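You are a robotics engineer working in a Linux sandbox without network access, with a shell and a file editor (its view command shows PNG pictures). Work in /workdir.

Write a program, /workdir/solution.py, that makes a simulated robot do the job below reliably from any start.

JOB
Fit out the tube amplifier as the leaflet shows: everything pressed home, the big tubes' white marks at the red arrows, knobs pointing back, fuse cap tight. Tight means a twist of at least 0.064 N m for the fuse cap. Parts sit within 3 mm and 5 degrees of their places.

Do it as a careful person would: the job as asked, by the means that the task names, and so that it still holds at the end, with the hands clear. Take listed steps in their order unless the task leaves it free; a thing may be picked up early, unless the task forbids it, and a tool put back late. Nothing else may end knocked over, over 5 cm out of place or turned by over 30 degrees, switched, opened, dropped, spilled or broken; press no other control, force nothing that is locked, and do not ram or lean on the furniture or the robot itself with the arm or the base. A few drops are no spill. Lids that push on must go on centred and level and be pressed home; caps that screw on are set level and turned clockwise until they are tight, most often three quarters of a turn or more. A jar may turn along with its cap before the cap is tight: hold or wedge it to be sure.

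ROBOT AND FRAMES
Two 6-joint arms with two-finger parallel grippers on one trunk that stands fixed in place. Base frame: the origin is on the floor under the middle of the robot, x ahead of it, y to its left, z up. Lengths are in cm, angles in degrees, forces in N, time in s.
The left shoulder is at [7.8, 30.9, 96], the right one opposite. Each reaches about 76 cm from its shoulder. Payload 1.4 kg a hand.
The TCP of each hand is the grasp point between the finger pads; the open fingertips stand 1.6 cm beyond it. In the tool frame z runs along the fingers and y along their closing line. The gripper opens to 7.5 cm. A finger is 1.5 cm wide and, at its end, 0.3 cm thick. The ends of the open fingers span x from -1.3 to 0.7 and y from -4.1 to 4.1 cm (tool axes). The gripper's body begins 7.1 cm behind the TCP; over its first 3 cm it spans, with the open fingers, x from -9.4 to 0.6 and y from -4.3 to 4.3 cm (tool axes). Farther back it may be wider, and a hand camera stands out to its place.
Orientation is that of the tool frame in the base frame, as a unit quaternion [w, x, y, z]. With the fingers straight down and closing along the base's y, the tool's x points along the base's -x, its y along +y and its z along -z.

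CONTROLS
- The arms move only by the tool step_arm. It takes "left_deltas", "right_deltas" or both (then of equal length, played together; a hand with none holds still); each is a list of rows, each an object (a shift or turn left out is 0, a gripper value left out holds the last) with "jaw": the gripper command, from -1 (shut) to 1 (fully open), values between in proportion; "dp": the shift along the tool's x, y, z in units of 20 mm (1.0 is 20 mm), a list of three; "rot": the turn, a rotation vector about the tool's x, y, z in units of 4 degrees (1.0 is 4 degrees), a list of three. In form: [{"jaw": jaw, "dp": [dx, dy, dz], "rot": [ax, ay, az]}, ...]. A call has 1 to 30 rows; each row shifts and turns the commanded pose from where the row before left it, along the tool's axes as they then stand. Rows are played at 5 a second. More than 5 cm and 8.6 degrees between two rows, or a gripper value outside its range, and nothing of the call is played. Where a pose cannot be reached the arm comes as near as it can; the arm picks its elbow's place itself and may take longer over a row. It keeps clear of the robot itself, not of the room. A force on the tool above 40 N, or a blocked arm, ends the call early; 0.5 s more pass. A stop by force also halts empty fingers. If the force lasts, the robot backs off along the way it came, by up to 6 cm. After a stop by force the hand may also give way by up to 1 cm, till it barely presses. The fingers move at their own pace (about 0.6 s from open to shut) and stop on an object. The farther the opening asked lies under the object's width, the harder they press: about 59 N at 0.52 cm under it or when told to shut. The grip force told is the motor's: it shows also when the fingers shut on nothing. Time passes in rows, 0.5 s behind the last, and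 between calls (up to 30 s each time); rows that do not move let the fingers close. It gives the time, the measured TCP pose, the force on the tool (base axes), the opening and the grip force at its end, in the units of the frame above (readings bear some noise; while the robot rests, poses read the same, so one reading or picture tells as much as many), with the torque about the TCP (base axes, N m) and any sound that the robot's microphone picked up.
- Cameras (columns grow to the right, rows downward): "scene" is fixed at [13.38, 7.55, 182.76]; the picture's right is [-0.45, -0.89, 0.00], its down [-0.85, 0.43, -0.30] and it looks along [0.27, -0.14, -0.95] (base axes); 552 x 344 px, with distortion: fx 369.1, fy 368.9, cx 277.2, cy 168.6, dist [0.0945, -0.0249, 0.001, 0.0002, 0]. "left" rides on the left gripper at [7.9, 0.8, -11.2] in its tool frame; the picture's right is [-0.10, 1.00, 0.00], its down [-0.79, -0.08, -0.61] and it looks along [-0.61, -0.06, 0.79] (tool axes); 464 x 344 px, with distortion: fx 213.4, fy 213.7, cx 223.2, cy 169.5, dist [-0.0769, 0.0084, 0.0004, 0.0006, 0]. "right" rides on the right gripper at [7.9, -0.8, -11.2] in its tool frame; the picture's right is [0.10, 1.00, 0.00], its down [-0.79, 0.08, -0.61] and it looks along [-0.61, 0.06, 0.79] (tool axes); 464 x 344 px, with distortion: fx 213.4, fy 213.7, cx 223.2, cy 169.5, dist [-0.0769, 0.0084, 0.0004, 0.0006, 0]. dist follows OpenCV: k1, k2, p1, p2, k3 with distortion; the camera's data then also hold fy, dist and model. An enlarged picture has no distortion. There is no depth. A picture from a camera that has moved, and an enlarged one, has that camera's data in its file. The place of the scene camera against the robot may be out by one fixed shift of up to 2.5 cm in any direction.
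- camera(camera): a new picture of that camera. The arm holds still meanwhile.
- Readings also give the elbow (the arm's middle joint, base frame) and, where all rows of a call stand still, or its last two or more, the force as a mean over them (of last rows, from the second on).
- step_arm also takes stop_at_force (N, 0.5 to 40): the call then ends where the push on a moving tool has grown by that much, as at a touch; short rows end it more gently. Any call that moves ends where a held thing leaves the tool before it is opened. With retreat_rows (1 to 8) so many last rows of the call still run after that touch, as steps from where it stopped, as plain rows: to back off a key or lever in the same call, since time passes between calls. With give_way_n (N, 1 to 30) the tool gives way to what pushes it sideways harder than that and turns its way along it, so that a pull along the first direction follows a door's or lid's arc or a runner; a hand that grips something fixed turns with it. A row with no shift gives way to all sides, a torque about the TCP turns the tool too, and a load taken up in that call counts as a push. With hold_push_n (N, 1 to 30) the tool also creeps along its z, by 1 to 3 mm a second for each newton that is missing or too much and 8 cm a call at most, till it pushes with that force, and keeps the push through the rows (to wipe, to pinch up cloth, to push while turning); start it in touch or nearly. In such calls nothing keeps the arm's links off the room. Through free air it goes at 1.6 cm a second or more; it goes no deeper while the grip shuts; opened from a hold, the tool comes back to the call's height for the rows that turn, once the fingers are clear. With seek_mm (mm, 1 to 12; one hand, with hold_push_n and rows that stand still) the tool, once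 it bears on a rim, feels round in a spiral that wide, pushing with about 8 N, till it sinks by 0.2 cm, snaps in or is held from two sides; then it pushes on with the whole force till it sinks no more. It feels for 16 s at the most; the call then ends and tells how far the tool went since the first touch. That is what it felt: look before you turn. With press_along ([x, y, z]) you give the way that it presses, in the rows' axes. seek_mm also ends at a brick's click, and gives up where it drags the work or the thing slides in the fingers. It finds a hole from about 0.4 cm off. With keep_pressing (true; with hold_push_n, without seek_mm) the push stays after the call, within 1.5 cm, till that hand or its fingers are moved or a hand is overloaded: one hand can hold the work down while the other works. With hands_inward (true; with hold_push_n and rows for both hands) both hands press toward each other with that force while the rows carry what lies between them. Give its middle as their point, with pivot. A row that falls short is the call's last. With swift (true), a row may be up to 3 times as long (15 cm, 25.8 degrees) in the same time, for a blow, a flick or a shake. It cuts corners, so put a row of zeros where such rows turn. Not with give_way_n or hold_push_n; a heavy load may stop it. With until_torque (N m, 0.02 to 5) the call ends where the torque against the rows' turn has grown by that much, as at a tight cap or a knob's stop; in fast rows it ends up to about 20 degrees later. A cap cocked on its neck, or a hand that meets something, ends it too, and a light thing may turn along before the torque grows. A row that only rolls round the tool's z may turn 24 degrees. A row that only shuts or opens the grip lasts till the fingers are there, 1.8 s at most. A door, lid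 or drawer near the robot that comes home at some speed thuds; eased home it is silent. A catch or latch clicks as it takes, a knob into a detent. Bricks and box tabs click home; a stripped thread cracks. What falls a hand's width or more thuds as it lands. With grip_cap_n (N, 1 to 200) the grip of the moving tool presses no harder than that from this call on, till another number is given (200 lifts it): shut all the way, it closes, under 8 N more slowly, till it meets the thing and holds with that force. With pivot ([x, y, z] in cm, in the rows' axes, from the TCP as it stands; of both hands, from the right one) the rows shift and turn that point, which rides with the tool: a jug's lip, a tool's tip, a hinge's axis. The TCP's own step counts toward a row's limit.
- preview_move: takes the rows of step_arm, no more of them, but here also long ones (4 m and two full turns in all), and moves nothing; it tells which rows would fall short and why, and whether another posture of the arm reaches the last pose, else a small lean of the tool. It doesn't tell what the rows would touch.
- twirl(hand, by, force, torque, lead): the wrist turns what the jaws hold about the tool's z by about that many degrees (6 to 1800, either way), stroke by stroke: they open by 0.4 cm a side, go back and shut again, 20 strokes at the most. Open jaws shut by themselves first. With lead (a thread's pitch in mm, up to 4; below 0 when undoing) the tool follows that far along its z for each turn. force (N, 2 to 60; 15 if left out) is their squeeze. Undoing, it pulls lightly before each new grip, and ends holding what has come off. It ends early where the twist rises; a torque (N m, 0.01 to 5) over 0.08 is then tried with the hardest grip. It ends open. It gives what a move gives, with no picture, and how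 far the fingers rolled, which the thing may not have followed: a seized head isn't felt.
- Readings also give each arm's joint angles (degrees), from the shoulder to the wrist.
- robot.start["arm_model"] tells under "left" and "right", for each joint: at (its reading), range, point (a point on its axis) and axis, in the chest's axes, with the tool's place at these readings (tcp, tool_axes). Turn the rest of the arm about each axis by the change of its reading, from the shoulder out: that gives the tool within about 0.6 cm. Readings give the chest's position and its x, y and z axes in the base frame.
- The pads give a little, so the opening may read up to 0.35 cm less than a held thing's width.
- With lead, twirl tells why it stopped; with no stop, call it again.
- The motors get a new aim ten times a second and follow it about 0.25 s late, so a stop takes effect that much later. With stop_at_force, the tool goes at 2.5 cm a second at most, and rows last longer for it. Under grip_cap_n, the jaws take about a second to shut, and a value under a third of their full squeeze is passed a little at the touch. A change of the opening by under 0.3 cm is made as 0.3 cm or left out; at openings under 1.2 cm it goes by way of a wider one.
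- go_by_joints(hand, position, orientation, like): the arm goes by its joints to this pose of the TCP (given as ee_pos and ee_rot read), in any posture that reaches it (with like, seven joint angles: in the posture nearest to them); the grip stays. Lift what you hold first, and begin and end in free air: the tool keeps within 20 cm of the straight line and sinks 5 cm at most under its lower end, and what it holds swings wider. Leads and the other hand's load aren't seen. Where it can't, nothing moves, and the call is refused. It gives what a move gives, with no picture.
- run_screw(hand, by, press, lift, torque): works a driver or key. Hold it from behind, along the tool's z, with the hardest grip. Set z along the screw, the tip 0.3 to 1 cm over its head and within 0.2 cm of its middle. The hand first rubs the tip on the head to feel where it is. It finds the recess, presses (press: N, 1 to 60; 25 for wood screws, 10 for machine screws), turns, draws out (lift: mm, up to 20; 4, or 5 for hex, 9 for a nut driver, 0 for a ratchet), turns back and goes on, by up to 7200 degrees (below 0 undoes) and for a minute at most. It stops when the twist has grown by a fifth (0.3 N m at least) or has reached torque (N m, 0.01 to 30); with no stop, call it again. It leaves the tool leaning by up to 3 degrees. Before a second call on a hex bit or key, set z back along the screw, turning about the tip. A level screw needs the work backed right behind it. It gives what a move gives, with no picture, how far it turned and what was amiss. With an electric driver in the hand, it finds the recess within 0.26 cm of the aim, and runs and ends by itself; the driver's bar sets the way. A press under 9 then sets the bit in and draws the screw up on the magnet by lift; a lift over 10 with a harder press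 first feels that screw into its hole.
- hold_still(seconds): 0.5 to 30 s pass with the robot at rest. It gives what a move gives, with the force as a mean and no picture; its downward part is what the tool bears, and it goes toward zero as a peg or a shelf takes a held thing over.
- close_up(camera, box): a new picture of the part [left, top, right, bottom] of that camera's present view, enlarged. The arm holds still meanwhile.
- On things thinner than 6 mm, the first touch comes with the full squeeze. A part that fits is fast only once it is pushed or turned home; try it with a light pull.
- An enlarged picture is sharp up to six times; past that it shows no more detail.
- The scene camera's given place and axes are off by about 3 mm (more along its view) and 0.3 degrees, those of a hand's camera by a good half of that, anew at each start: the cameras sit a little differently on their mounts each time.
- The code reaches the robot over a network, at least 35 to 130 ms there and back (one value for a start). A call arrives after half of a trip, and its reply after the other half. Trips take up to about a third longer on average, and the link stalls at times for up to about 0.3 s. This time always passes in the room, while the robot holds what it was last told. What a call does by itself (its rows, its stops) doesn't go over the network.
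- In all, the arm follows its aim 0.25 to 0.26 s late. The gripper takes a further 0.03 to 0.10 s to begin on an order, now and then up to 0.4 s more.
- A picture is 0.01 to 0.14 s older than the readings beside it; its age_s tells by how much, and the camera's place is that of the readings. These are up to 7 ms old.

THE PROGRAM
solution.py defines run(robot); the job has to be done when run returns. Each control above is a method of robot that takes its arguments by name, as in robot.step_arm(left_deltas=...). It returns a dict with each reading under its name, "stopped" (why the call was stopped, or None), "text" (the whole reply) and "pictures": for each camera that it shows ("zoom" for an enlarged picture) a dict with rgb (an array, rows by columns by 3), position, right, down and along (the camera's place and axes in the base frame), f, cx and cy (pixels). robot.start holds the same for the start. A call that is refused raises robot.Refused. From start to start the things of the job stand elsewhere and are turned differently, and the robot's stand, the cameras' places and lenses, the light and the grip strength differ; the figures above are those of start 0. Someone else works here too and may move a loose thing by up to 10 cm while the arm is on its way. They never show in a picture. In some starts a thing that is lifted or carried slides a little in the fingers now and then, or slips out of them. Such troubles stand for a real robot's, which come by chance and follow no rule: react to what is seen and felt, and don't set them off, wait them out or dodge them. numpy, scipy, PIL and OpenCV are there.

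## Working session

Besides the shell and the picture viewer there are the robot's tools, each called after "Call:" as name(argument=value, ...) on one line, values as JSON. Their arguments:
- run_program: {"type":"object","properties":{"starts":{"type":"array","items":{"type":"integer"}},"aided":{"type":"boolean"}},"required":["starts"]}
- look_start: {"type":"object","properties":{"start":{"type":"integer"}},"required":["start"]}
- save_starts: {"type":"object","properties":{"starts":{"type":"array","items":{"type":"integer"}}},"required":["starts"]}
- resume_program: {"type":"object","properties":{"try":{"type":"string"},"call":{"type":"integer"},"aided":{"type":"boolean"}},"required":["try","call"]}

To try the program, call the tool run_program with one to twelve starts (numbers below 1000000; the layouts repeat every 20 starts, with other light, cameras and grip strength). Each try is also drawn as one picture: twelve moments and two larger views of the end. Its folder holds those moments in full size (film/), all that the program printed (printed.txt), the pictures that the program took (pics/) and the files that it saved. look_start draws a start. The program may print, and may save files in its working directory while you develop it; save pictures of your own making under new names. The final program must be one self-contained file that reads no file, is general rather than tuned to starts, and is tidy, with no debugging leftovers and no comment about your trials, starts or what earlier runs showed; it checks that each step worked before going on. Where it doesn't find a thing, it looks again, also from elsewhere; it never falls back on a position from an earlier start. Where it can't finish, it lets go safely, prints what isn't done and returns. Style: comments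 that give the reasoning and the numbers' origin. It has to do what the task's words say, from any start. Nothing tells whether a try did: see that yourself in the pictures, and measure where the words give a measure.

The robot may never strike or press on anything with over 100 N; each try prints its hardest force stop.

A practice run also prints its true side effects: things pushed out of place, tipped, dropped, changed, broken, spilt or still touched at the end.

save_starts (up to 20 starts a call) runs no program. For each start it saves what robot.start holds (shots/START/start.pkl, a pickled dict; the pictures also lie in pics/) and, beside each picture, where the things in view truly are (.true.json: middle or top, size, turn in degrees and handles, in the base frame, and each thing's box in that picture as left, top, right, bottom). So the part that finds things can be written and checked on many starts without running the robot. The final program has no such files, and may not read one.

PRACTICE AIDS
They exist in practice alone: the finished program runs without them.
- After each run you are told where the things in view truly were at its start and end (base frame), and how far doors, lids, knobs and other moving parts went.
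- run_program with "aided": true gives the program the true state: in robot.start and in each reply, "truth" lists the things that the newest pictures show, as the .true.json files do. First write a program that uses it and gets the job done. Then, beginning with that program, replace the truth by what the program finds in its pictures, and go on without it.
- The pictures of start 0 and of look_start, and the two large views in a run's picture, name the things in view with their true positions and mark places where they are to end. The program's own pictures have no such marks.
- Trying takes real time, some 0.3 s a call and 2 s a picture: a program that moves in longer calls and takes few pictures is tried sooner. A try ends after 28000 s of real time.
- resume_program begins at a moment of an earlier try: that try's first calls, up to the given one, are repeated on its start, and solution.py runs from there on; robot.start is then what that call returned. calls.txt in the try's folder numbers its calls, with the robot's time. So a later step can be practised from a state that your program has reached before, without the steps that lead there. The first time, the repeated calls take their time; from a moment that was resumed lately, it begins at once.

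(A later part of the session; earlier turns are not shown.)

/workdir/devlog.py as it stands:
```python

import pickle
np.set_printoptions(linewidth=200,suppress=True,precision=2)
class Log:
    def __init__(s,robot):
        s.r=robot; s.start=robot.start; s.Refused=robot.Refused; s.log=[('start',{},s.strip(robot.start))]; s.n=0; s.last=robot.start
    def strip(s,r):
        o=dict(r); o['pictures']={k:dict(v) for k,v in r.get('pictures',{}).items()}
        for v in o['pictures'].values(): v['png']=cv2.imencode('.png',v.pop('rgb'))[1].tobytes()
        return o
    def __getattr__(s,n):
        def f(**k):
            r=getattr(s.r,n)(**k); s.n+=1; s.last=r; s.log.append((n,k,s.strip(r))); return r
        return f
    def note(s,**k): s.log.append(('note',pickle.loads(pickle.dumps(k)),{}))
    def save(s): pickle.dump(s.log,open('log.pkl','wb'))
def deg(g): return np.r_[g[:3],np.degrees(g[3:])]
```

```bash
cd /workdir && cat build.sh && wc -l src/*.py && cat src/a_geom.py src/d_arm.py
```

```text
#!/bin/bash
# build.sh exp.py : src + dev logger + experiment
cd /workdir
cat src/[a-z]_*.py > solution.py
if [ -n "$1" ]; then cat devlog.py "$1" >> solution.py; fi
python3 -m py_compile solution.py
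   54 src/a_geom.py
  224 src/b_edges.py
  140 src/c_kit.py
  283 src/d_arm.py
  701 total
import cv2
import numpy as np
from scipy.spatial.transform import Rotation

UP = np.array([0.0, 0.0, 1.0])


# ------------------------------------------------------------------ poses
# A pose is a 4x4 matrix; lengths are in cm, angles in radians unless a name or comment says degrees.

def turn(vector):
    return cv2.Rodrigues(np.asarray(vector, float))[0]


def turn_z(degrees):
    return turn([0.0, 0.0, np.radians(degrees)])


def turn_vector(matrix):
    return Rotation.from_matrix(matrix).as_rotvec()


def pose(rotation=None, position=(0.0, 0.0, 0.0)):
    T = np.eye(4)
    if rotation is not None:
        T[:3, :3] = rotation
    T[:3, 3] = position
    return T


def inverse(T):
    return pose(T[:3, :3].T, -T[:3, :3].T @ T[:3, 3])


def apply(T, points):
    return np.asarray(points, float) @ T[:3, :3].T + T[:3, 3]


def moved(T, step):
    """T shifted by step[:3] and turned about its own origin by step[3:], both in the outer frame's axes."""
    return pose(turn(step[3:]) @ T[:3, :3], T[:3, 3] + step[:3])


def gap(T, U):
    """The step that takes U to T."""
    return np.r_[T[:3, 3] - U[:3, 3], turn_vector(T[:3, :3] @ U[:3, :3].T)]


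def unit(v):
    return v / np.maximum(np.linalg.norm(v, axis=-1, keepdims=True), 1e-12)


def wrap(degrees):
    return (degrees + 180.0) % 360.0 - 180.0


# ------------------------------------------------------------------ the arm

FULL_OPENING = 7.5
# One finger in the tool frame, as x, thickness outward from its inner face, z (measured in side views).
FINGER = np.array([(0.7, 0, 1.6), (-0.4, 0, 1.6), (0.7, 0.35, 1.6), (-0.4, 0.35, 1.6), (0.7, 0, -6.0), (0.7, 3.2, -6.0),
                   (-6.5, 0, -3.8), (-6.5, 2.6, -3.8), (-9.3, 0, -6.0), (-9.3, 3.2, -6.0)])
# Per joint, from the shoulder out: how far friction leaves it behind its command (measured on slow moves).
FRICTION = np.radians([0.3, 0.8, 0.7, 0.5, 0.4, 0.45])


def hand_rotation(yaw, tilt):
    """Closing line level; yaw (degrees) is where the hand faces, tilt how far the fingers rise toward there."""
    return turn_z(yaw) @ turn([0, -np.radians(tilt), 0]) @ np.diag([-1.0, 1.0, -1.0])


class Chain:
    """The arm's six joints, from robot.start["arm_model"]."""

    def __init__(self, model, chest):
        self.joints = [i for i, (low, high) in enumerate(model["range"]) if high > low]
        self.rest = np.radians(model["at"])[self.joints]
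        self.limits = np.radians(model["range"])[self.joints]
        self.points = apply(chest, model["point"])[self.joints]
        self.axes = unit(np.array(model["axis"])[self.joints] @ chest[:3, :3].T)
        self.tool = chest @ pose(Rotation.from_matrix(np.array(model["tool_axes"]).T).as_matrix(), model["tcp"])

    def walk(self, q):
        """The tool's pose, and each joint's point and axis."""
        T, points, axes = np.eye(4), np.empty((6, 3)), np.empty((6, 3))
        for i in range(6):
            points[i], axes[i] = apply(T, self.points[i]), T[:3, :3] @ self.axes[i]
            R = turn(self.axes[i] * (q[i] - self.rest[i]))
            T = T @ pose(R, self.points[i] - R @ self.points[i])
        return T @ self.tool, points, axes

    def pose(self, q):
        return self.walk(q)[0]

    def jacobian(self, q):
        T, points, axes = self.walk(q)
        return np.vstack([np.cross(axes, T[:3, 3] - points).T, axes.T])

    def solve(self, T, q):
        """Joint angles near q that reach T, or None."""
        scale = np.array([1, 1, 1, 20, 20, 20.0])
        for _ in range(40):
            miss = gap(T, self.pose(q)) * scale
            if np.linalg.norm(miss) < 1e-3:
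                return q
            J = self.jacobian(q) * scale[:, None]
            step = np.linalg.solve(J.T @ J + 0.05 * np.eye(6), J.T @ miss)
            q = np.clip(q + step * min(1, 0.35 / np.abs(step).max()), *self.limits.T)
        return None

    def room(self, q):
        """Degrees left to the nearest joint limit."""
        return np.degrees(np.minimum(q - self.limits[:, 0], self.limits[:, 1] - q).min())

    def leverage(self, q):
        """Gravity's lever on each joint, about 1 for a level forearm; the masses are rough guesses."""
        T, points, axes = self.walk(q)
        hand = 0.6 * points[5] + 0.4 * T[:3, 3]
        masses = np.array([hand, 0.25 * points[2] + 0.35 * points[3] + 0.4 * hand, 0.45 * points[3] + 0.55 * hand] + [hand] * 3)
        return (axes * np.cross(masses - points, -UP)).sum(1) / 30


class Calibration:
    """A Kalman filter from the motors' angles to where hand and camera truly are against the kit.

    The links stand off their motors by a fixed angle, a sag under gravity and the gears' play; what these do
    not explain is slack, which is forgotten as the joint travels. Every look at the kit updates all of it.
    """
    OFFSET, SAG, PLAY, SLACK, KIT, MOUNT = (slice(6 * i, 6 * i + 6) for i in range(6))
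    SLACK_SIZE = np.radians([0.15, 0.12, 0.12, 0.12, 0.1, 0.1])

    def __init__(self, chain, kit, mount):
        self.chain, self.kit, self.mount = chain, kit, mount
        self.x = np.zeros(36)
        self.x[self.SAG] = np.radians([0, 0.4, 0.8, 0.8, 0, 0])
        self.x[self.PLAY] = np.radians([0.15, 0, 0, 0, 0.08, 0.07])
        self.P = np.diag(np.r_[np.radians([1.0, 2.2, 2.2, 2.2, 1.5, 1.5]), np.radians([0.01, 0.8, 1.0, 1.0, 1.0, 0.1]),
                               np.radians([0.07, 0.05, 0.07, 0.04, 0.04, 0.03]), self.SLACK_SIZE,
                               1.2, 1.2, 0.6, np.radians([0.03, 0.03, 0.3]), 0.15, 0.15, 0.15, np.radians([0.2] * 3)] ** 2)

    def links(self, q, way, x):
        return q + x[self.OFFSET] + x[self.SAG] * self.chain.leverage(q) - x[self.PLAY] * way + x[self.SLACK]

    def tool(self, q, way, x=None):
        x = self.x if x is None else x
        return inverse(moved(self.kit, x[self.KIT])) @ self.chain.pose(self.links(q, way, x))

    def camera_mount(self, x=None):
        return moved(self.mount, (self.x if x is None else x)[self.MOUNT])

    def camera(self, q, way, x=None):
        return self.tool(q, way, x) @ self.camera_mount(x)

    def motors(self, tool, way, q):
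        """Motor angles near q that put the tool at this pose in the kit's frame, or None."""
        links = self.chain.solve(moved(self.kit, self.x[self.KIT]) @ tool, q)
        if links is None:
            return None
        q = links
        for _ in range(3):
            q = q + links - self.links(q, way, self.x)
        return q

    def travelled(self, angles):
        keep = np.ones(36)
        keep[self.SLACK] = np.exp(-np.abs(angles) / 0.25 - 0.05)
        self.x *= keep
        self.P *= np.outer(keep, keep)
        self.P[self.SLACK, self.SLACK] += np.diag((1 - keep[self.SLACK] ** 2) * self.SLACK_SIZE ** 2)

    def expect(self, q, way):
        """The camera's expected pose, how it depends on the state, and its covariance."""
        camera = self.camera(q, way)
        H = np.stack([gap(self.camera(q, way, self.x + 1e-5 * e), camera) / 1e-5 for e in np.eye(36)], 1)
        return camera, H, H @ self.P @ H.T

    def learn(self, H, step, information):
        """Takes in a fit that had this filter's covariance as its prior."""
        S = H @ self.P @ H.T
        gain = self.P @ H.T @ np.linalg.inv(S)
        self.x += gain @ step
        self.P -= gain @ (S - np.linalg.inv(information)) @ gain.T
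        self.P = (self.P + self.P.T) / 2


class Arm:
    """One arm with its camera. Poses are the true ones, in the kit's frame, unless they are called commands."""

    def __init__(self, robot, side, kit):
        self.robot, self.side = robot, side
        start = robot.start
        chest = pose(np.array(start["chest axes"], float).T, start["chest position"])
        self.chain = Chain(start["arm_model"][side], chest)
        self.q, self.way, self.calibration = self.chain.rest, np.zeros(6), None
        self.read(start)
        self.command = self.reading
        self.lead = np.zeros(6)
        view = Shot(start["pictures"][side])
        self.lens, self.size = (view.f, view.centre), view.size
        self.calibration = Calibration(self.chain, kit, inverse(self.reading) @ view.told)

    def read(self, reply):
        self.reply = reply
        w, x, y, z = reply[self.side + "_ee_rot"]
        self.reading = pose(Rotation.from_quat([x, y, z, w]).as_matrix(), reply[self.side + "_ee_pos"])
        self.opening = reply[self.side + "_gripper_width"]
        self.force = np.array(reply[self.side + "_wrist_force"])
        told = np.radians(reply[self.side + "_joint angles"])[self.chain.joints]
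        q = self.chain.solve(self.reading, told)       # the pose is told more finely than the angles
        q = told if q is None else q
        self.way = np.clip(self.way + (q - self.q) / np.radians(0.15), -1, 1)
        if self.calibration:
            self.calibration.travelled(q - self.q)
        self.q = q

    def tool(self):
        return self.calibration.tool(self.q, self.way)

    def camera(self):
        return self.calibration.camera(self.q, self.way)

    def motors(self, tool, way=None):
        return self.calibration.motors(tool, self.way if way is None else way, self.q)

    # -- moving

    def send(self, commands, opening=None, **options):
        """Plays commanded poses, one to a row; gives why the robot stopped early, or None."""
        for first in range(0, len(commands), 30):
            rows, last = [], self.command
            for T in commands[first:first + 30]:
                step = inverse(last) @ T
                rows.append({"dp": (step[:3, 3] / 2).tolist(), "rot": (np.degrees(turn_vector(step[:3, :3])) / 4).tolist()})
                last = T
            if opening is not None:
                rows[0]["jaw"] = float(np.clip(2 * opening / FULL_OPENING - 1, -1, 1))
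            self.read(self.robot.step_arm(**{self.side + "_deltas": rows}, **options))
            self.command = last
            off = gap(self.reading, last)
            fell_short = any("out of reach" in key for key in self.reply)
            if self.reply["stopped"] or fell_short or "hold_push_n" in options:
                self.command = self.reading         # the robot has given up the command
            if self.reply["stopped"] or fell_short:
                return self.reply["stopped"] or "out of reach"
        return None

    def commanded_angles(self):
        q = self.chain.solve(self.command, self.q)
        return self.q if q is None else q

    def ramp(self, q0, q1, pace):
        """Commands along the joints' straight way, easing in and out; pace is the mean cm to a row."""
        marks = [self.chain.pose(q0 + (q1 - q0) * t) for t in np.linspace(0, 1, 7)]
        steps = np.array([gap(a, b) for a, b in zip(marks, marks[1:])])
        length, angle = np.linalg.norm(steps[:, :3], axis=1).max() * 6, np.linalg.norm(steps[:, 3:], axis=1).max() * 6
        count = int(np.ceil(max(length / pace, np.degrees(angle) / 5.3, 1)))      # peak 1.57 times the mean, under 8.6
        return [self.chain.pose(q0 + (q1 - q0) * (1 - np.cos(np.pi * i / count)) / 2) for i in range(1, count + 1)]

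    def travel(self, tools, pace=3.0, opening=None):
        """A free move through these poses; good to about half a centimetre."""
        commands, q = [], self.commanded_angles()
        for tool in tools:
            goal = self.calibration.motors(tool, self.way, q)
            commands += self.ramp(q, goal, pace)
            q = goal
        return self.send(commands + commands[-1:], opening)

    def descent(self, q):
        """The joints' rates for going straight down."""
        return np.linalg.solve(self.chain.jacobian(q), [0, 0, -1.0, 0, 0, 0])

    def settle(self, tool, again=False):
        """Comes to rest at a pose, each joint arriving the way that it turns on going down.

        Friction and play then lie the same way every time, so what was missing at the last try (again) can
        simply be added, and a descent from here starts without any joint sticking.
        """
        way = np.sign(self.descent(self.motors(tool)))
        goal = self.motors(tool, way)
        if not again:
            self.lead = FRICTION * way
        aim = goal + self.lead
        back = aim - way * (2.6 * FRICTION + np.radians(0.1))
        commands = self.ramp(self.commanded_angles(), back, 2.0)
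        commands += [self.chain.pose(back + (aim - back) * t) for t in (0, 0.55, 0.8, 0.93, 1, 1)]
        stopped = self.send(commands)
        self.way = way
        self.lead = self.lead + goal - self.q
        return stopped

    # -- looking

    def covered(self, seen):
        """Which points, in the camera's frame, lie behind the gripper in the picture."""
        xy = seen[:, :2] / np.maximum(seen[:, 2:], 0.5)
        covered = xy[:, 1] > 0.3                      # the gripper's body
        for side in (-1, 1):
            corners = apply(inverse(self.calibration.camera_mount()), (FINGER + [0, self.opening / 2, 0]) * [1, side, 1])
            hull = cv2.convexHull(np.float32(corners[:, :2] / corners[:, 2:]), clockwise=False)[:, 0]
            along = unit(np.roll(hull, -1, 0) - hull)
            offset = xy[:, None] - hull
            covered |= (along[:, 0] * offset[..., 1] - along[:, 1] * offset[..., 0] > -0.02).all(1)
        return covered

    def picture(self, box=None):
        if box is None:
            return Shot(self.robot.camera(camera=self.side)["pictures"][self.side])
        return Shot(self.robot.close_up(camera=self.side, box=[int(round(v)) for v in box])["pictures"]["zoom"])

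    def close_up(self, points, least=78):
        """An enlarged picture that holds these points; 78 px of the view is the sixfold limit of sharpness."""
        seen = apply(inverse(self.camera()), points)
        pixels = seen[:, :2] / np.maximum(seen[:, 2:], 1) * self.lens[0] + self.lens[1]
        low, high = pixels.min(0), pixels.max(0)
        half = self.size * min(1, max(((high - low + 8) / self.size).max(), least / self.size[0])) / 2
        middle = np.clip((low + high) / 2, half, self.size - half)
        return self.picture([*(middle - half), *(middle + half)])

    def locate(self, shots, posts):
        """Finds the camera against the kit in these pictures, and learns from it. False if the kit wasn't found."""
        camera, H, covariance = self.calibration.expect(self.q, self.way)
        model = kit_model(camera, posts, self.covered)
        precision, zero = np.linalg.inv(covariance), np.zeros(6)
        unsure = np.sqrt(covariance.diagonal()[3:].max()) > np.radians(0.7)
        fit = None
        if not unsure:
            rough = fit_edges(shots[:1], model, zero, zero, precision, (6, 4))
            fit = fit_edges(shots, model, rough.x, zero, precision, (5, 3))
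        if unsure or fit.share < 0.7:
            wide = locate_edges(shots, model, zero, covariance * (1 if unsure else 9), 45)
            wide = fit_edges(shots, model, wide.x, zero, precision, (3,))
            fit = wide if unsure or wide.share > fit.share else fit
        self.fit = fit
        if fit.share < 0.5 or fit.hits < 60:
            return False
        self.calibration.learn(H, fit.x, fit.information)
        return True
```

```bash
cd /workdir && cat src/b_edges.py src/c_kit.py
```

```text
# ------------------------------------------------------------------ pictures and edge fitting

class Shot:
    """One picture with its lens. Where the camera stood is kept apart, since that is what gets fitted."""

    def __init__(self, picture):
        self.rgb = np.ascontiguousarray(picture["rgb"]).astype(np.float32)
        self.f = np.array([picture["f"], picture.get("fy", picture["f"])], float)
        self.centre = np.array([picture["cx"], picture["cy"]], float)
        self.dist = np.asarray(picture.get("dist", np.zeros(5)), float)
        axes = np.array([picture["right"], picture["down"], picture["along"]], float).T
        self.told = pose(Rotation.from_matrix(axes).as_matrix(), picture["position"])
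        self.size = np.array(self.rgb.shape[1::-1])

    def pixels(self, seen):
        """Pixels of points given in the camera's frame."""
        xy = seen[..., :2] / np.maximum(seen[..., 2:], 0.5)
        if self.dist.any():
            k1, k2, p1, p2, k3 = self.dist
            x, y = xy[..., 0], xy[..., 1]
            r2 = np.minimum(x * x + y * y, 2.5)      # the lens polynomial folds back outside the picture
            k = 1 + r2 * (k1 + r2 * (k2 + r2 * k3))
            xy = np.stack([x * k + 2 * p1 * x * y + p2 * (r2 + 2 * x * x),
                           y * k + 2 * p2 * x * y + p1 * (r2 + 2 * y * y)], -1)
        return xy * self.f + self.centre

    def holds(self, pixels, margin=3):
        return ((pixels >= margin) & (pixels <= self.size - 1 - margin)).all(-1)

    def sample(self, pixels):
        grid = pixels.reshape(len(pixels), -1, 2).astype(np.float32)
        values = cv2.remap(self.rgb, grid, None, cv2.INTER_LINEAR, borderMode=cv2.BORDER_REPLICATE)
        return values.reshape(pixels.shape[:-1] + (3,))


# What an edge looks like from its left to its right, going along it: any step in colour, a dark or a light
# line, a step to the darker or the lighter, or a step away from the mat's blue or the paint's red.
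STEP, DARK_LINE, LIGHT_LINE, DARKER, LIGHTER, LESS_BLUE, LESS_RED = range(7)


class Edges:
    """Sample points on edges: place, direction, look, width (for lines), weight and the side they face."""

    def __init__(self, points=(), along=(), look=STEP, width=0.0, weight=1.0, facing=(0, 0, 0)):
        self.points = np.reshape(points, (-1, 3)).astype(float)
        count = len(self.points)
        self.along = np.broadcast_to(np.reshape(along, (-1, 3)), (count, 3))
        self.facing = np.broadcast_to(np.reshape(facing, (-1, 3)), (count, 3))
        self.look, self.width, self.weight = (np.broadcast_to(v, count) for v in (look, width, weight))

    def fields(self):
        return self.points, self.along, self.look, self.width, self.weight, self.facing

    def __getitem__(self, keep):
        return Edges(*(field[keep] for field in self.fields()))

    def __len__(self):
        return len(self.points)

    def placed(self, T):
        R = T[:3, :3]
        return Edges(apply(T, self.points), self.along @ R.T, self.look, self.width, self.weight, self.facing @ R.T)


def joined(pieces):
    return Edges(*(np.concatenate(field) for field in zip(*(piece.fields() for piece in pieces))))


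def line(a, b, pitch=0.5, **style):
    a, b = np.asarray(a, float), np.asarray(b, float)
    count = max(1, round(np.linalg.norm(b - a) / pitch))
    return Edges(a + np.outer((np.arange(count) + 0.5) / count, b - a), unit(b - a), **style)


def circle(centre, radius, count=16, side=0, **style):
    """A level circle, anticlockwise from above. side=1: seen only on the near side, as at a cylinder's foot."""
    angle = (np.arange(count) + 0.5) * 2 * np.pi / count
    out = np.stack([np.cos(angle), np.sin(angle), 0 * angle], 1)
    return Edges(np.asarray(centre, float) + radius * out, np.cross(UP, out), facing=side * out, **style)


def edge_response(shot, at, normal, look, width, reach):
    """How well each place within reach (pixels) across an edge fits that edge's look."""
    pad = 6
    across = np.arange(-reach - pad, reach + pad + 1, dtype=np.float32)
    tangent = normal[:, ::-1] * [1, -1]
    grid = (at[:, None, None] + across[:, None, None] * normal[:, None, None]
            + np.array([-1.5, 0, 1.5])[:, None] * tangent[:, None, None])
    colour = shot.sample(grid).mean(2)
    level = colour.mean(2)
    scale = 25 + cv2.blur(level, (5, 1))       # contrast is taken against the local brightness, for sun and shade

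    def filtered(values, kernel):
        return cv2.filter2D(values, -1, np.float32([kernel]))

    slope = filtered(colour, [-0.25, -0.75, 0, 0.75, 0.25]) / scale[..., None]
    red, green, blue = np.moveaxis(slope, 2, 0)
    response = np.select([look[:, None] == kind for kind in (DARKER, LIGHTER, LESS_BLUE, LESS_RED)],
                         [-slope.mean(2), slope.mean(2), red - blue, green + blue - red], np.linalg.norm(slope, axis=2) / 1.7)
    lines = (look == DARK_LINE) | (look == LIGHT_LINE)
    sigmas = np.clip(np.round(width * 0.45), 1, 3)
    for sigma in np.unique(sigmas[lines]):
        rows = lines & (sigmas == sigma)
        x = np.arange(-pad, pad + 1) / sigma
        kernel = (x * x - 1) * np.exp(-x * x / 2)
        kernel -= kernel.mean()
        sign = np.where(look[rows] == DARK_LINE, 1, -1)[:, None]
        response[rows] = sign * filtered(level[rows], 3 * kernel / np.abs(kernel).sum()) / scale[rows]
    return response[:, pad:-pad]


def edge_candidates(response, count=3, floor=0.035):
    """Offsets (sub-pixel) and strengths of the strongest peaks in each row."""
    before, here, after = response[:, :-2], response[:, 1:-1], response[:, 2:]
    peak = np.where((here >= before) & (here > after) & (here > floor), here, 0)
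    best = np.argsort(-peak, axis=1)[:, :count]
    a, b, c, strength = (np.take_along_axis(v, best, 1) for v in (before, here, after, peak))
    offset = best + 1 - response.shape[1] // 2 + 0.5 * (a - c) / np.minimum(a - 2 * b + c, -1e-6)
    strength = np.where(strength > 0.3 * strength[:, :1], strength, 0)
    return np.where(strength > 0, offset, 1e4), strength


def project_edges(shot, edges):
    """For edges in the camera's frame: pixels, the normals to their right, and line widths in pixels."""
    at = shot.pixels(edges.points)
    tangent = unit(shot.pixels(edges.points + 0.01 * edges.along) - at)
    return at, tangent[:, ::-1] * [-1, 1], edges.width * shot.f[0] / np.maximum(edges.points[:, 2], 1)


class Fit:
    """Outcome of fit_edges: the parameters, their information matrix, and the share of samples that agree."""

    def __init__(self, x, information, share, hits):
        self.x, self.information, self.share, self.hits = x, information, share, hits

    def spread(self):
        return np.sqrt(np.diag(np.linalg.inv(self.information)))


def fit_edges(shots, model, x, prior_x, prior_information, reaches=(8, 4, 3)):
    """Fits parameters x so that model(x), edges in the camera's frame, lies on the pictures' edges.

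    model(x, chosen) returns the edges and a token for the samples that are in view; with that token passed
    back it returns the same samples, which keeps the differences for the Jacobian consistent.
    Each sample keeps a few candidate edges and follows the nearest, under a Tukey weight.
    """
    x = np.array(x, float)
    information, share, hits = prior_information, 0.0, 0
    for reach in reaches:
        edges, chosen = model(x, None)
        nudged = [model(x + 1e-4 * e, chosen)[0].points for e in np.eye(len(x))]
        rows = []
        for shot in shots:
            at, normal, width = project_edges(shot, edges)
            keep = shot.holds(at) & (edges.points[:, 2] > 3)
            if keep.any():
                at, normal = at[keep], normal[keep]
                slope = np.stack([((shot.pixels(p[keep]) - at) * normal).sum(1) / 1e-4 for p in nudged], 1)
                found = edge_candidates(edge_response(shot, at, normal, edges.look[keep], width[keep], reach + 1))
                rows.append((slope, *found, edges.weight[keep]))
        if not rows:
            return Fit(x, prior_information, 0.0, 0)
        slope, offset, strength, weight = (np.concatenate(v) for v in zip(*rows))
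        step = np.zeros(len(x))
        for limit in np.geomspace(reach + 1, max(1.2, reach / 3), 8):
            miss = offset - (slope @ step)[:, None]
            nearest = np.argmin(np.abs(miss), 1)[:, None]
            miss, power = (np.take_along_axis(v, nearest, 1)[:, 0] for v in (miss, strength))
            # One sample is good to about 0.6 px, allowing for errors that neighbours share.
            w = weight * np.minimum(power / 0.12, 1) * np.clip(1 - (miss / limit) ** 2, 0, 1) ** 2 / 0.6 ** 2
            information = prior_information + slope.T @ (w[:, None] * slope)
            step += np.linalg.solve(information, slope.T @ (w * miss) + prior_information @ (prior_x - x - step))
        x += step
        agree = np.abs(miss) < 1.0
        share, hits = float(np.average(agree, weights=weight)), int(agree.sum())
    return Fit(x, information, share, hits)


def search_edges(shot, model, x, covariance, reach, tries=3):
    """Rough parameters for fit_edges where the guess x may be off by up to reach pixels.

    Every sample's response across its edge is tabled once; clouds of parameters drawn from the covariance
    are scored against that table and narrowed round their best members. Gives one guess for each try.
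    """
    edges, chosen = model(x, None)
    at, normal, width = project_edges(shot, edges)
    keep = shot.holds(at) & (edges.points[:, 2] > 3)
    if keep.sum() < 8:
        return [x]
    at, normal = at[keep], normal[keep]
    slope = np.stack([((shot.pixels(model(x + 1e-4 * e, chosen)[0].points[keep]) - at) * normal).sum(1) / 1e-4
                      for e in np.eye(len(x))], 1).astype(np.float32)
    response = np.clip(edge_response(shot, at, normal, edges.look[keep], width[keep], reach), 0, 0.2)
    response = (response * edges.weight[keep, None]).astype(np.float32)
    tables = []
    for blur in (7, 5, 5, 3, 3, 1):
        table = cv2.blur(cv2.dilate(response, np.ones((1, blur))), (blur + 2, 1))
        table -= 0.7 * cv2.blur(table, (31, 1))       # busy surroundings must not count as a match
        table[:, [0, -1]] = 0
        tables.append(table)
    random = np.random.default_rng(0)
    precision, guesses = np.linalg.inv(covariance), []
    for _ in range(tries):
        cloud = random.multivariate_normal(np.zeros(len(x)), covariance, 6000)
        for table in tables:
            column = np.clip(cloud.astype(np.float32) @ slope.T + reach + 0.5, 0, 2 * reach).astype(int)
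            score = table[np.arange(len(at)), column].mean(1) - 2e-4 * ((cloud @ precision) * cloud).sum(1)
            best = cloud[np.argsort(-score)[:40]]
            scatter = random.multivariate_normal(np.zeros(len(x)), 0.3 * np.cov(best.T) + 1e-3 * covariance, 2000)
            cloud = np.vstack([best, best[random.integers(0, 20, 2000)] + scatter])
        guesses.append(x + best[0])
    return guesses


def locate_edges(shots, model, x, covariance, reach):
    """Searches in the first picture, fits every guess to all pictures and keeps the one that agrees best."""
    precision = np.linalg.inv(covariance)
    fits = []
    for guess in search_edges(shots[0], model, x, covariance, reach):
        rough = fit_edges(shots[:1], model, guess, x, precision, (6, 4))
        fits.append(fit_edges(shots, model, rough.x, x, precision, (5, 3)))
    return max(fits, key=lambda fit: fit.share)


# ------------------------------------------------------------------ the kit
# The kit's own shape, measured by fitting it to many hand-camera views. Its frame has the origin in the middle
# of the chassis top, x toward the back (the transformers), y to the left, z up. Where the kit stands, and
# where its parts are, is found anew in the pictures.

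MAT_Z = -5.06
MAT = (-16.1, 10.1, -34.1, 34.1)                       # x from, to, y from, to
CHASSIS = (-10.0, 10.0, -17.0, 17.0, MAT_Z, -0.06)     # the same, then z from, to; the print lies 0.06 above the top
TRANSFORMERS = [(4.4, 9.8, 6.7, 15.3, 0.0, 6.6), (4.4, 9.4, -3.5, 3.5, 0.0, 5.4)]
STANDS = {"output": (-15.0, -10.0, 20.0, 32.5, MAT_Z, -3.43), "rectifier": (-7.5, -2.5, 27.5, 32.5, MAT_Z, -3.43),
          "fuse": (-6.0, -3.0, 20.0, 23.0, MAT_Z, -3.81), "driver": (-0.3, 3.3, -33.8, -19.5, MAT_Z, -3.81)}
LEAFLET = (12.0, 30.0, -18.0, 18.0, MAT_Z, 8.0)        # its foot; higher up it leans away
RECTIFIER_SOCKET, OUTPUT_SOCKETS = (0.0, 13.0), [(0.0, 0.0), (0.0, 6.5)]
DRIVER_SOCKETS = [(6.0, -12.5), (0.0, -6.5), (0.0, -12.5)]
FUSE_HOLDER = (-6.6, 13.0)
SHAFTS = [(-6.6, 4.5), (-6.6, -1.0), (-6.6, -6.5), (-6.6, -12.0)]
OCTAL_TOP, NOVAL_TOP, HOLDER_TOP, SHAFT_TOP = 1.48, 0.82, 2.13, 1.5
BOXES = [CHASSIS, *TRANSFORMERS, *STANDS.values()]
# Upright cylinders as x, y, radius, z from, to.
FIXED_POSTS = ([(*xy, 1.7, 0.0, OCTAL_TOP) for xy in [RECTIFIER_SOCKET] + OUTPUT_SOCKETS]
               + [(*xy, 1.1, 0.0, NOVAL_TOP) for xy in DRIVER_SOCKETS] + [(*FUSE_HOLDER, 0.85, 0.0, 1.3),
                                                                           (*FUSE_HOLDER, 0.55, 0.0, HOLDER_TOP)]
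               + [(*xy, 0.35, 0.0, SHAFT_TOP) for xy in SHAFTS])


def outline(x0, x1, y0, y1, z, pitch, **style):
    """The sides of a level rectangle, anticlockwise from above: right, back, left, front."""
    corners = [(x0, y0, z), (x1, y0, z), (x1, y1, z), (x0, y1, z)]
    return [line(corners[i], corners[(i + 1) % 4], pitch, **style) for i in range(4)]


def kit_edges():
    """Every edge of the bare kit that shows well in any light."""
    pieces = [line((-4.1, -16, 0), (-4.1, 16, 0), look=DARK_LINE, width=0.1)]     # the printed red line
    angle = np.radians(np.linspace(-135, 135, 11))                                # the scale round each shaft
    spokes = np.stack([np.cos(angle), np.sin(angle), 0 * angle], 1)
    pieces += [Edges(np.array([*xy, 0]) + 1.55 * spokes, spokes, DARK_LINE, 0.07, 1.5) for xy in SHAFTS]
    for x, y in [RECTIFIER_SOCKET] + OUTPUT_SOCKETS:
        arrow = [(x - 1.77, y, 0), (x - 2.61, y + 0.38, 0), (x - 2.61, y - 0.38, 0)]
        pieces += [line(arrow[i], arrow[(i + 1) % 3], 0.42, look=LIGHTER) for i in range(3)]
        pieces += [circle((x, y, OCTAL_TOP), 1.007, 12, look=LIGHTER), circle((x, y, OCTAL_TOP), 1.707, 16, weight=0.5)]
    pieces += [circle((*xy, NOVAL_TOP), 0.647, 10, look=LIGHTER) for xy in DRIVER_SOCKETS]
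    pieces += [circle((*FUSE_HOLDER, HOLDER_TOP), 0.307, 8, look=LIGHTER),
               circle((*FUSE_HOLDER, 0), 0.865, 12, side=1, look=LIGHTER)]
    right, back, left, front = outline(*CHASSIS[:4], -0.079, 0.6, look=DARKER)
    back.look, back.weight = np.full(len(back), STEP), back.weight * 0.3          # against table or leaflet
    pieces += [right, back, left, front]
    for side, facing in zip(outline(*CHASSIS[:4], MAT_Z, 1.0, look=LESS_RED, weight=0.5),
                            [(0, -1, 0), (1, 0, 0), (0, 1, 0), (-1, 0, 0)]):
        side.facing = np.tile(facing, (len(side), 1))
        pieces.append(side)
    pieces += outline(*MAT, MAT_Z, 0.8, look=LESS_BLUE)
    for stand in STANDS.values():
        pieces += outline(*stand[:4], stand[5], 0.65)
    return joined(pieces)


KIT_EDGES = kit_edges()


def hidden(eye, points, posts):
    """Which points are out of sight from the eye, behind the kit's boxes or behind upright posts."""
    ray = points - eye
    ray = np.where(np.abs(ray) < 1e-9, 1e-9, ray)
    end = 1 - 0.25 / np.linalg.norm(ray, axis=1)       # a point is not hidden by the surface that it lies on
    covered = np.zeros(len(points), bool)
    for box in BOXES:
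        a, b = (np.array(box[0::2]) + 0.05 - eye) / ray, (np.array(box[1::2]) - 0.05 - eye) / ray
        enter, leave = np.minimum(a, b).max(1), np.maximum(a, b).min(1)
        covered |= (enter < leave) & (enter < end) & (leave > 0)
    flat = (ray[:, :2] ** 2).sum(1)
    for x, y, radius, z0, z1 in posts:
        to = np.array([x, y]) - eye[:2]
        middle = ray[:, :2] @ to / flat
        half2 = middle ** 2 - (to @ to - radius ** 2) / flat
        half = np.sqrt(np.maximum(half2, 0))
        a, b = (z0 - eye[2]) / ray[:, 2], (z1 - 0.03 - eye[2]) / ray[:, 2]
        enter, leave = np.maximum(middle - half, np.minimum(a, b)), np.minimum(middle + half, np.maximum(a, b))
        covered |= (half2 > 0) & (enter < leave) & (enter < end) & (leave > 0)
    return covered


def kit_model(camera, posts, covered=None):
    """The model for fit_edges whose six parameters move the camera (given in the kit's frame)."""
    def model(x, chosen):
        T = moved(camera, x)
        if chosen is None:
            eye, points = T[:3, 3], KIT_EDGES.points
            seen = apply(inverse(T), points)
            keep = (seen[:, 2] > 3) & (((eye - points) * KIT_EDGES.facing).sum(1) >= 0)
            keep &= ~hidden(eye, points, FIXED_POSTS + posts)
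            chosen = KIT_EDGES[keep if covered is None else keep & ~covered(seen)]
        return chosen.placed(inverse(T)), chosen
    return model


def find_kit(shot):
    """The kit's pose in the base frame from a picture taken from above, with the share of edges that agree.

    The picture is laid flat at about table height, and a plan of the blue mat with the pale chassis on it is
    tried at every place and turn. Fitting the edges then gives the true height, from the kit's known size.
    """
    cell, height = 1.0, 77.0
    xs, ys = np.arange(0, 120, cell), np.arange(-75, 75, cell)
    grid = np.stack(np.broadcast_arrays(xs[:, None], ys[None, :], height), -1)
    pixels = shot.pixels(apply(inverse(shot.told), grid))
    red, green, blue = np.moveaxis(shot.sample(pixels) + 8, -1, 0)
    inside = shot.holds(pixels, 0)
    mat = (np.clip((blue / red - 1.1) * 3, 0, 1) * inside).astype(np.float32)
    pale = (np.clip(np.minimum(blue, green) / 60 - 0.8, 0, 1) * (blue > 0.55 * red) * (1 - mat) * inside).astype(np.float32)
    span = np.arange(-42, 43) * cell
    plan = np.stack(np.broadcast_arrays(span[:, None], span[None, :], 0.0), -1)

    def within(points, box, margin):
        return ((points[..., :2] > np.array(box[0:4:2]) - margin) & (points[..., :2] < np.array(box[1:4:2]) + margin)).all(-1)

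    best = []
    for yaw in range(-180, 180, 4):
        local = plan @ turn_z(yaw)
        top = within(local, CHASSIS, 0)
        want_mat = np.where(within(local, MAT, 0), 1.0 - 2 * top, -1.0 * within(local, MAT, 4))
        score = cv2.filter2D(mat, -1, np.float32(want_mat), borderType=cv2.BORDER_CONSTANT)
        score += 0.5 * cv2.filter2D(pale, -1, np.float32(top), borderType=cv2.BORDER_CONSTANT)
        i, j = np.unravel_index(score.argmax(), score.shape)
        best.append((score[i, j], yaw, xs[i], ys[j]))
    _, yaw, x, y = max(best)
    guess = pose(turn_z(yaw), (x, y, height - MAT_Z - 1.5))

    def model(x, chosen):
        camera = inverse(moved(guess, x)) @ shot.told
        return kit_model(camera, [])(np.zeros(6), chosen)

    sight = unit(guess[:3, 3] - shot.told[:3, 3])
    covariance = np.diag(np.array([1.5, 1.5, 1.0, 0.005, 0.005, 0.04]) ** 2)
    covariance[:3, :3] += 4.0 ** 2 * np.outer(sight, sight)       # the height was a guess
    fit = locate_edges([shot], model, np.zeros(6), covariance, 30)
    found = moved(guess, fit.x)
    return pose(turn([0, 0, turn_vector(found[:3, :3])[2]]), found[:3, 3]), fit.share
```

```bash
cd /workdir && cat devlog.py ld.py e1.py e2.py; ls runs shots/0 shots/0/pics start0/pics
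```

```text
import pickle
np.set_printoptions(linewidth=200,suppress=True,precision=2)
class Log:
    def __init__(s,robot):
        s.r=robot; s.start=robot.start; s.Refused=robot.Refused; s.log=[('start',{},s.strip(robot.start))]; s.n=0; s.last=robot.start
    def strip(s,r):
        o=dict(r); o['pictures']={k:dict(v) for k,v in r.get('pictures',{}).items()}
        for v in o['pictures'].values(): v['png']=cv2.imencode('.png',v.pop('rgb'))[1].tobytes()
        return o
    def __getattr__(s,n):
        def f(**k):
            r=getattr(s.r,n)(**k); s.n+=1; s.last=r; s.log.append((n,k,s.strip(r))); return r
        return f
    def note(s,**k): s.log.append(('note',pickle.loads(pickle.dumps(k)),{}))
    def save(s): pickle.dump(s.log,open('log.pkl','wb'))
def deg(g): return np.r_[g[:3],np.degrees(g[3:])]
import pickle,cv2,numpy as np
def load(run):
    L=pickle.load(open(f'/workdir/runs/{run}/log.pkl','rb'))
    return L
def rgb(p): return cv2.imdecode(np.frombuffer(p['png'],np.uint8),cv2.IMREAD_COLOR)
def views(run):
    """list of dict(hand, reading, pics[]) one per rest pose"""
    L=load(run); V=[]; r=L[0][2]; cur=None; cmd=None
    for n,k,o in L[1:]:
        if n=='note': cmd=k.get('cmd',cmd); continue
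        if n in('camera','close_up'):
            if cur is None or cur['cam']!=k['camera']:
                cur=dict(cam=k['camera'],r=r,pics=[],cmd=cmd); V.append(cur)
            p=list(o['pictures'].values())[0]; p['rgb']=rgb(p); cur['pics'].append(p)
        elif 'left_ee_pos' in o: r=o; cur=None
    return V,L[0][2]
def sheet(ims,out,cols=4,scale=1,labels=None):
    h=max(i.shape[0] for i in ims);w=max(i.shape[1] for i in ims)
    rows=(len(ims)+cols-1)//cols; W=np.zeros((rows*h,cols*w,3),np.uint8)
    for k,i in enumerate(ims):
        if i.ndim==2: i=np.dstack([i]*3)
        i=i.copy(); cv2.putText(i,str(labels[k] if labels else k),(2,12),0,0.45,(0,255,0),1)
        W[(k//cols)*h:(k//cols)*h+i.shape[0],(k%cols)*w:(k%cols)*w+i.shape[1]]=i
    if scale!=1: W=cv2.resize(W,None,fx=scale,fy=scale,interpolation=cv2.INTER_AREA if scale<1 else cv2.INTER_CUBIC)
    cv2.imwrite(out,W[:,:,::-1])
def run(robot):
    robot=Log(robot)
    try:
        kit,_=find_kit(Shot(robot.start['pictures']['scene']))
        a=Arm(robot,'right',kit)
        def look(tag,T=None):
            pre=a.tool()
            ok=a.locate([a.picture(),a.picture([116,10,348,182])],[])
            print(tag,ok,round(a.fit.share,2),a.fit.hits,'innov',deg(gap(a.tool(),pre)),'err',None if T is None else deg(gap(a.tool(),T)),'F',a.force,a.reply['clock'])
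        T=pose(hand_rotation(10,15),(-10,-15,18)); a.travel([T]); look('first',T)
        for p,y,t in [((-6.6,-6.5,4),20,40),((6,-12.5,6),15,40),((-6.6,4.5,4),30,42),((-14,-24,0),-30,35)]:
            T=pose(hand_rotation(y,t),p); U=pose(hand_rotation(y,t),(*p[:2],12)); a.travel([U,T]); look('travel',T)
            for i in range(4):
                a.settle(T,i>0); look('settle',T)
            for i in range(1,4):
                d=a.descent(a.q)*0.4; q=a.commanded_angles()
                a.send([a.chain.pose(q+d*t) for t in(0.5,1,1)]); look('down',moved(T,np.array([0,0,-0.4*i,0,0,0])))
            a.travel([U])
        # stiffness
        T=pose(hand_rotation(20,40),(4,-6,2.6)); a.travel([pose(T[:3,:3],(4,-6,12)),T],opening=0); look('t',T); a.settle(T); look('s',T); a.settle(T,True); look('s',T)
        q0=a.q.copy(); c0=a.commanded_angles(); C=a.command
        for i in range(1,14):
            U=moved(C,np.array([0,0,-0.3*i,0,0,0])); st=a.send([U,U,U]); 
            Jm=a.chain.jacobian(a.q); W=np.r_[a.force/100,a.reply['right_moment']]
            print('press',i,st,deg(gap(a.tool(),T)),'F',a.force,'M',a.reply['right_moment'],'dq',np.degrees(a.commanded_angles()-c0-a.q+q0),'tau',Jm.T@W)
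            if i%4==0: look('pressed',T)
            if st or a.force[2]>25: break
        a.travel([pose(T[:3,:3],(4,-6,12))])
    finally: robot.save()
def run(robot):
    robot=Log(robot)
    try:
        kit,_=find_kit(Shot(robot.start['pictures']['scene']))
        a=Arm(robot,'right',kit)
        T=pose(hand_rotation(20,40),(-2,-8,9)); a.travel([pose(T[:3,:3],(-5,-15,18)),T])
        c=a.commanded_angles(); P=a.chain.pose; way=np.sign(a.descent(c)); print('way',way,np.degrees(c))
        def rep(tag): print(tag,np.degrees(a.q-c)*way,deg(gap(a.reading,P(c)))[:3])
        for k in list(range(-4,14))+list(range(12,-14,-1)):
            q=c+way*FRICTION*k*0.2; a.send([P(q)]); rep('stair %5.1f'%(k*0.2))
        rng=np.random.default_rng(0)
        def test(name,amps,n=7,fr=FRICTION):
            E=[];D=[]
            for i in range(n):
                a.send([P(c+rng.normal(size=6)*0.012)]*2+[P(c+way*fr*x) for x in amps]); E.append(np.degrees(a.q-c)*way); D.append(gap(a.reading,P(c))[:3])
            print(name,'mean',np.mean(E,0),'sd',np.std(E,0),'xyz sd',np.std(D,0))
        test('fast',[-2.7,-2.7,-1.2,-.55,-.2,0,0])
        test('slow',[-4,-4]+list(np.linspace(-4,0,10))+[0])
        test('ease',[-8,-8]+list(-8*np.linspace(1,0,10)**2)+[0])
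        test('ease2',[-14,-14]+list(-14*np.linspace(1,0,8)**2)+[0])
        test('const',[-8,-8]+list(np.linspace(-8,0,7))+[0])
        test('dith',[2.5*(-1)**i*(1-i/12) for i in range(13)]+[0])
        test('dithL',[2.0*(-1)**i*(1-i/24) for i in range(25)]+[0])
        test('dith2',[1.6*(-1)**(i//2)*(1-(i//2)/10) for i in range(20)]+[0])
        test('dithB',[4*(-1)**i*(0.8**i) for i in range(13)]+[0])
    finally: robot.save()
runs:
002_start1
003_start3
004_start2
005_start0
005_start10
005_start6
006_start10
007_start6
008_start6

shots/0:
pics
start.pkl

shots/0/pics:
000_left.json
000_left.png
000_left.true.json
000_right.json
000_right.png
000_right.true.json
000_scene.json
000_scene.png
000_scene.true.json

start0/pics:
000_left.json
000_left.png
000_right.json
000_right.png
000_scene.json
000_scene.png
```

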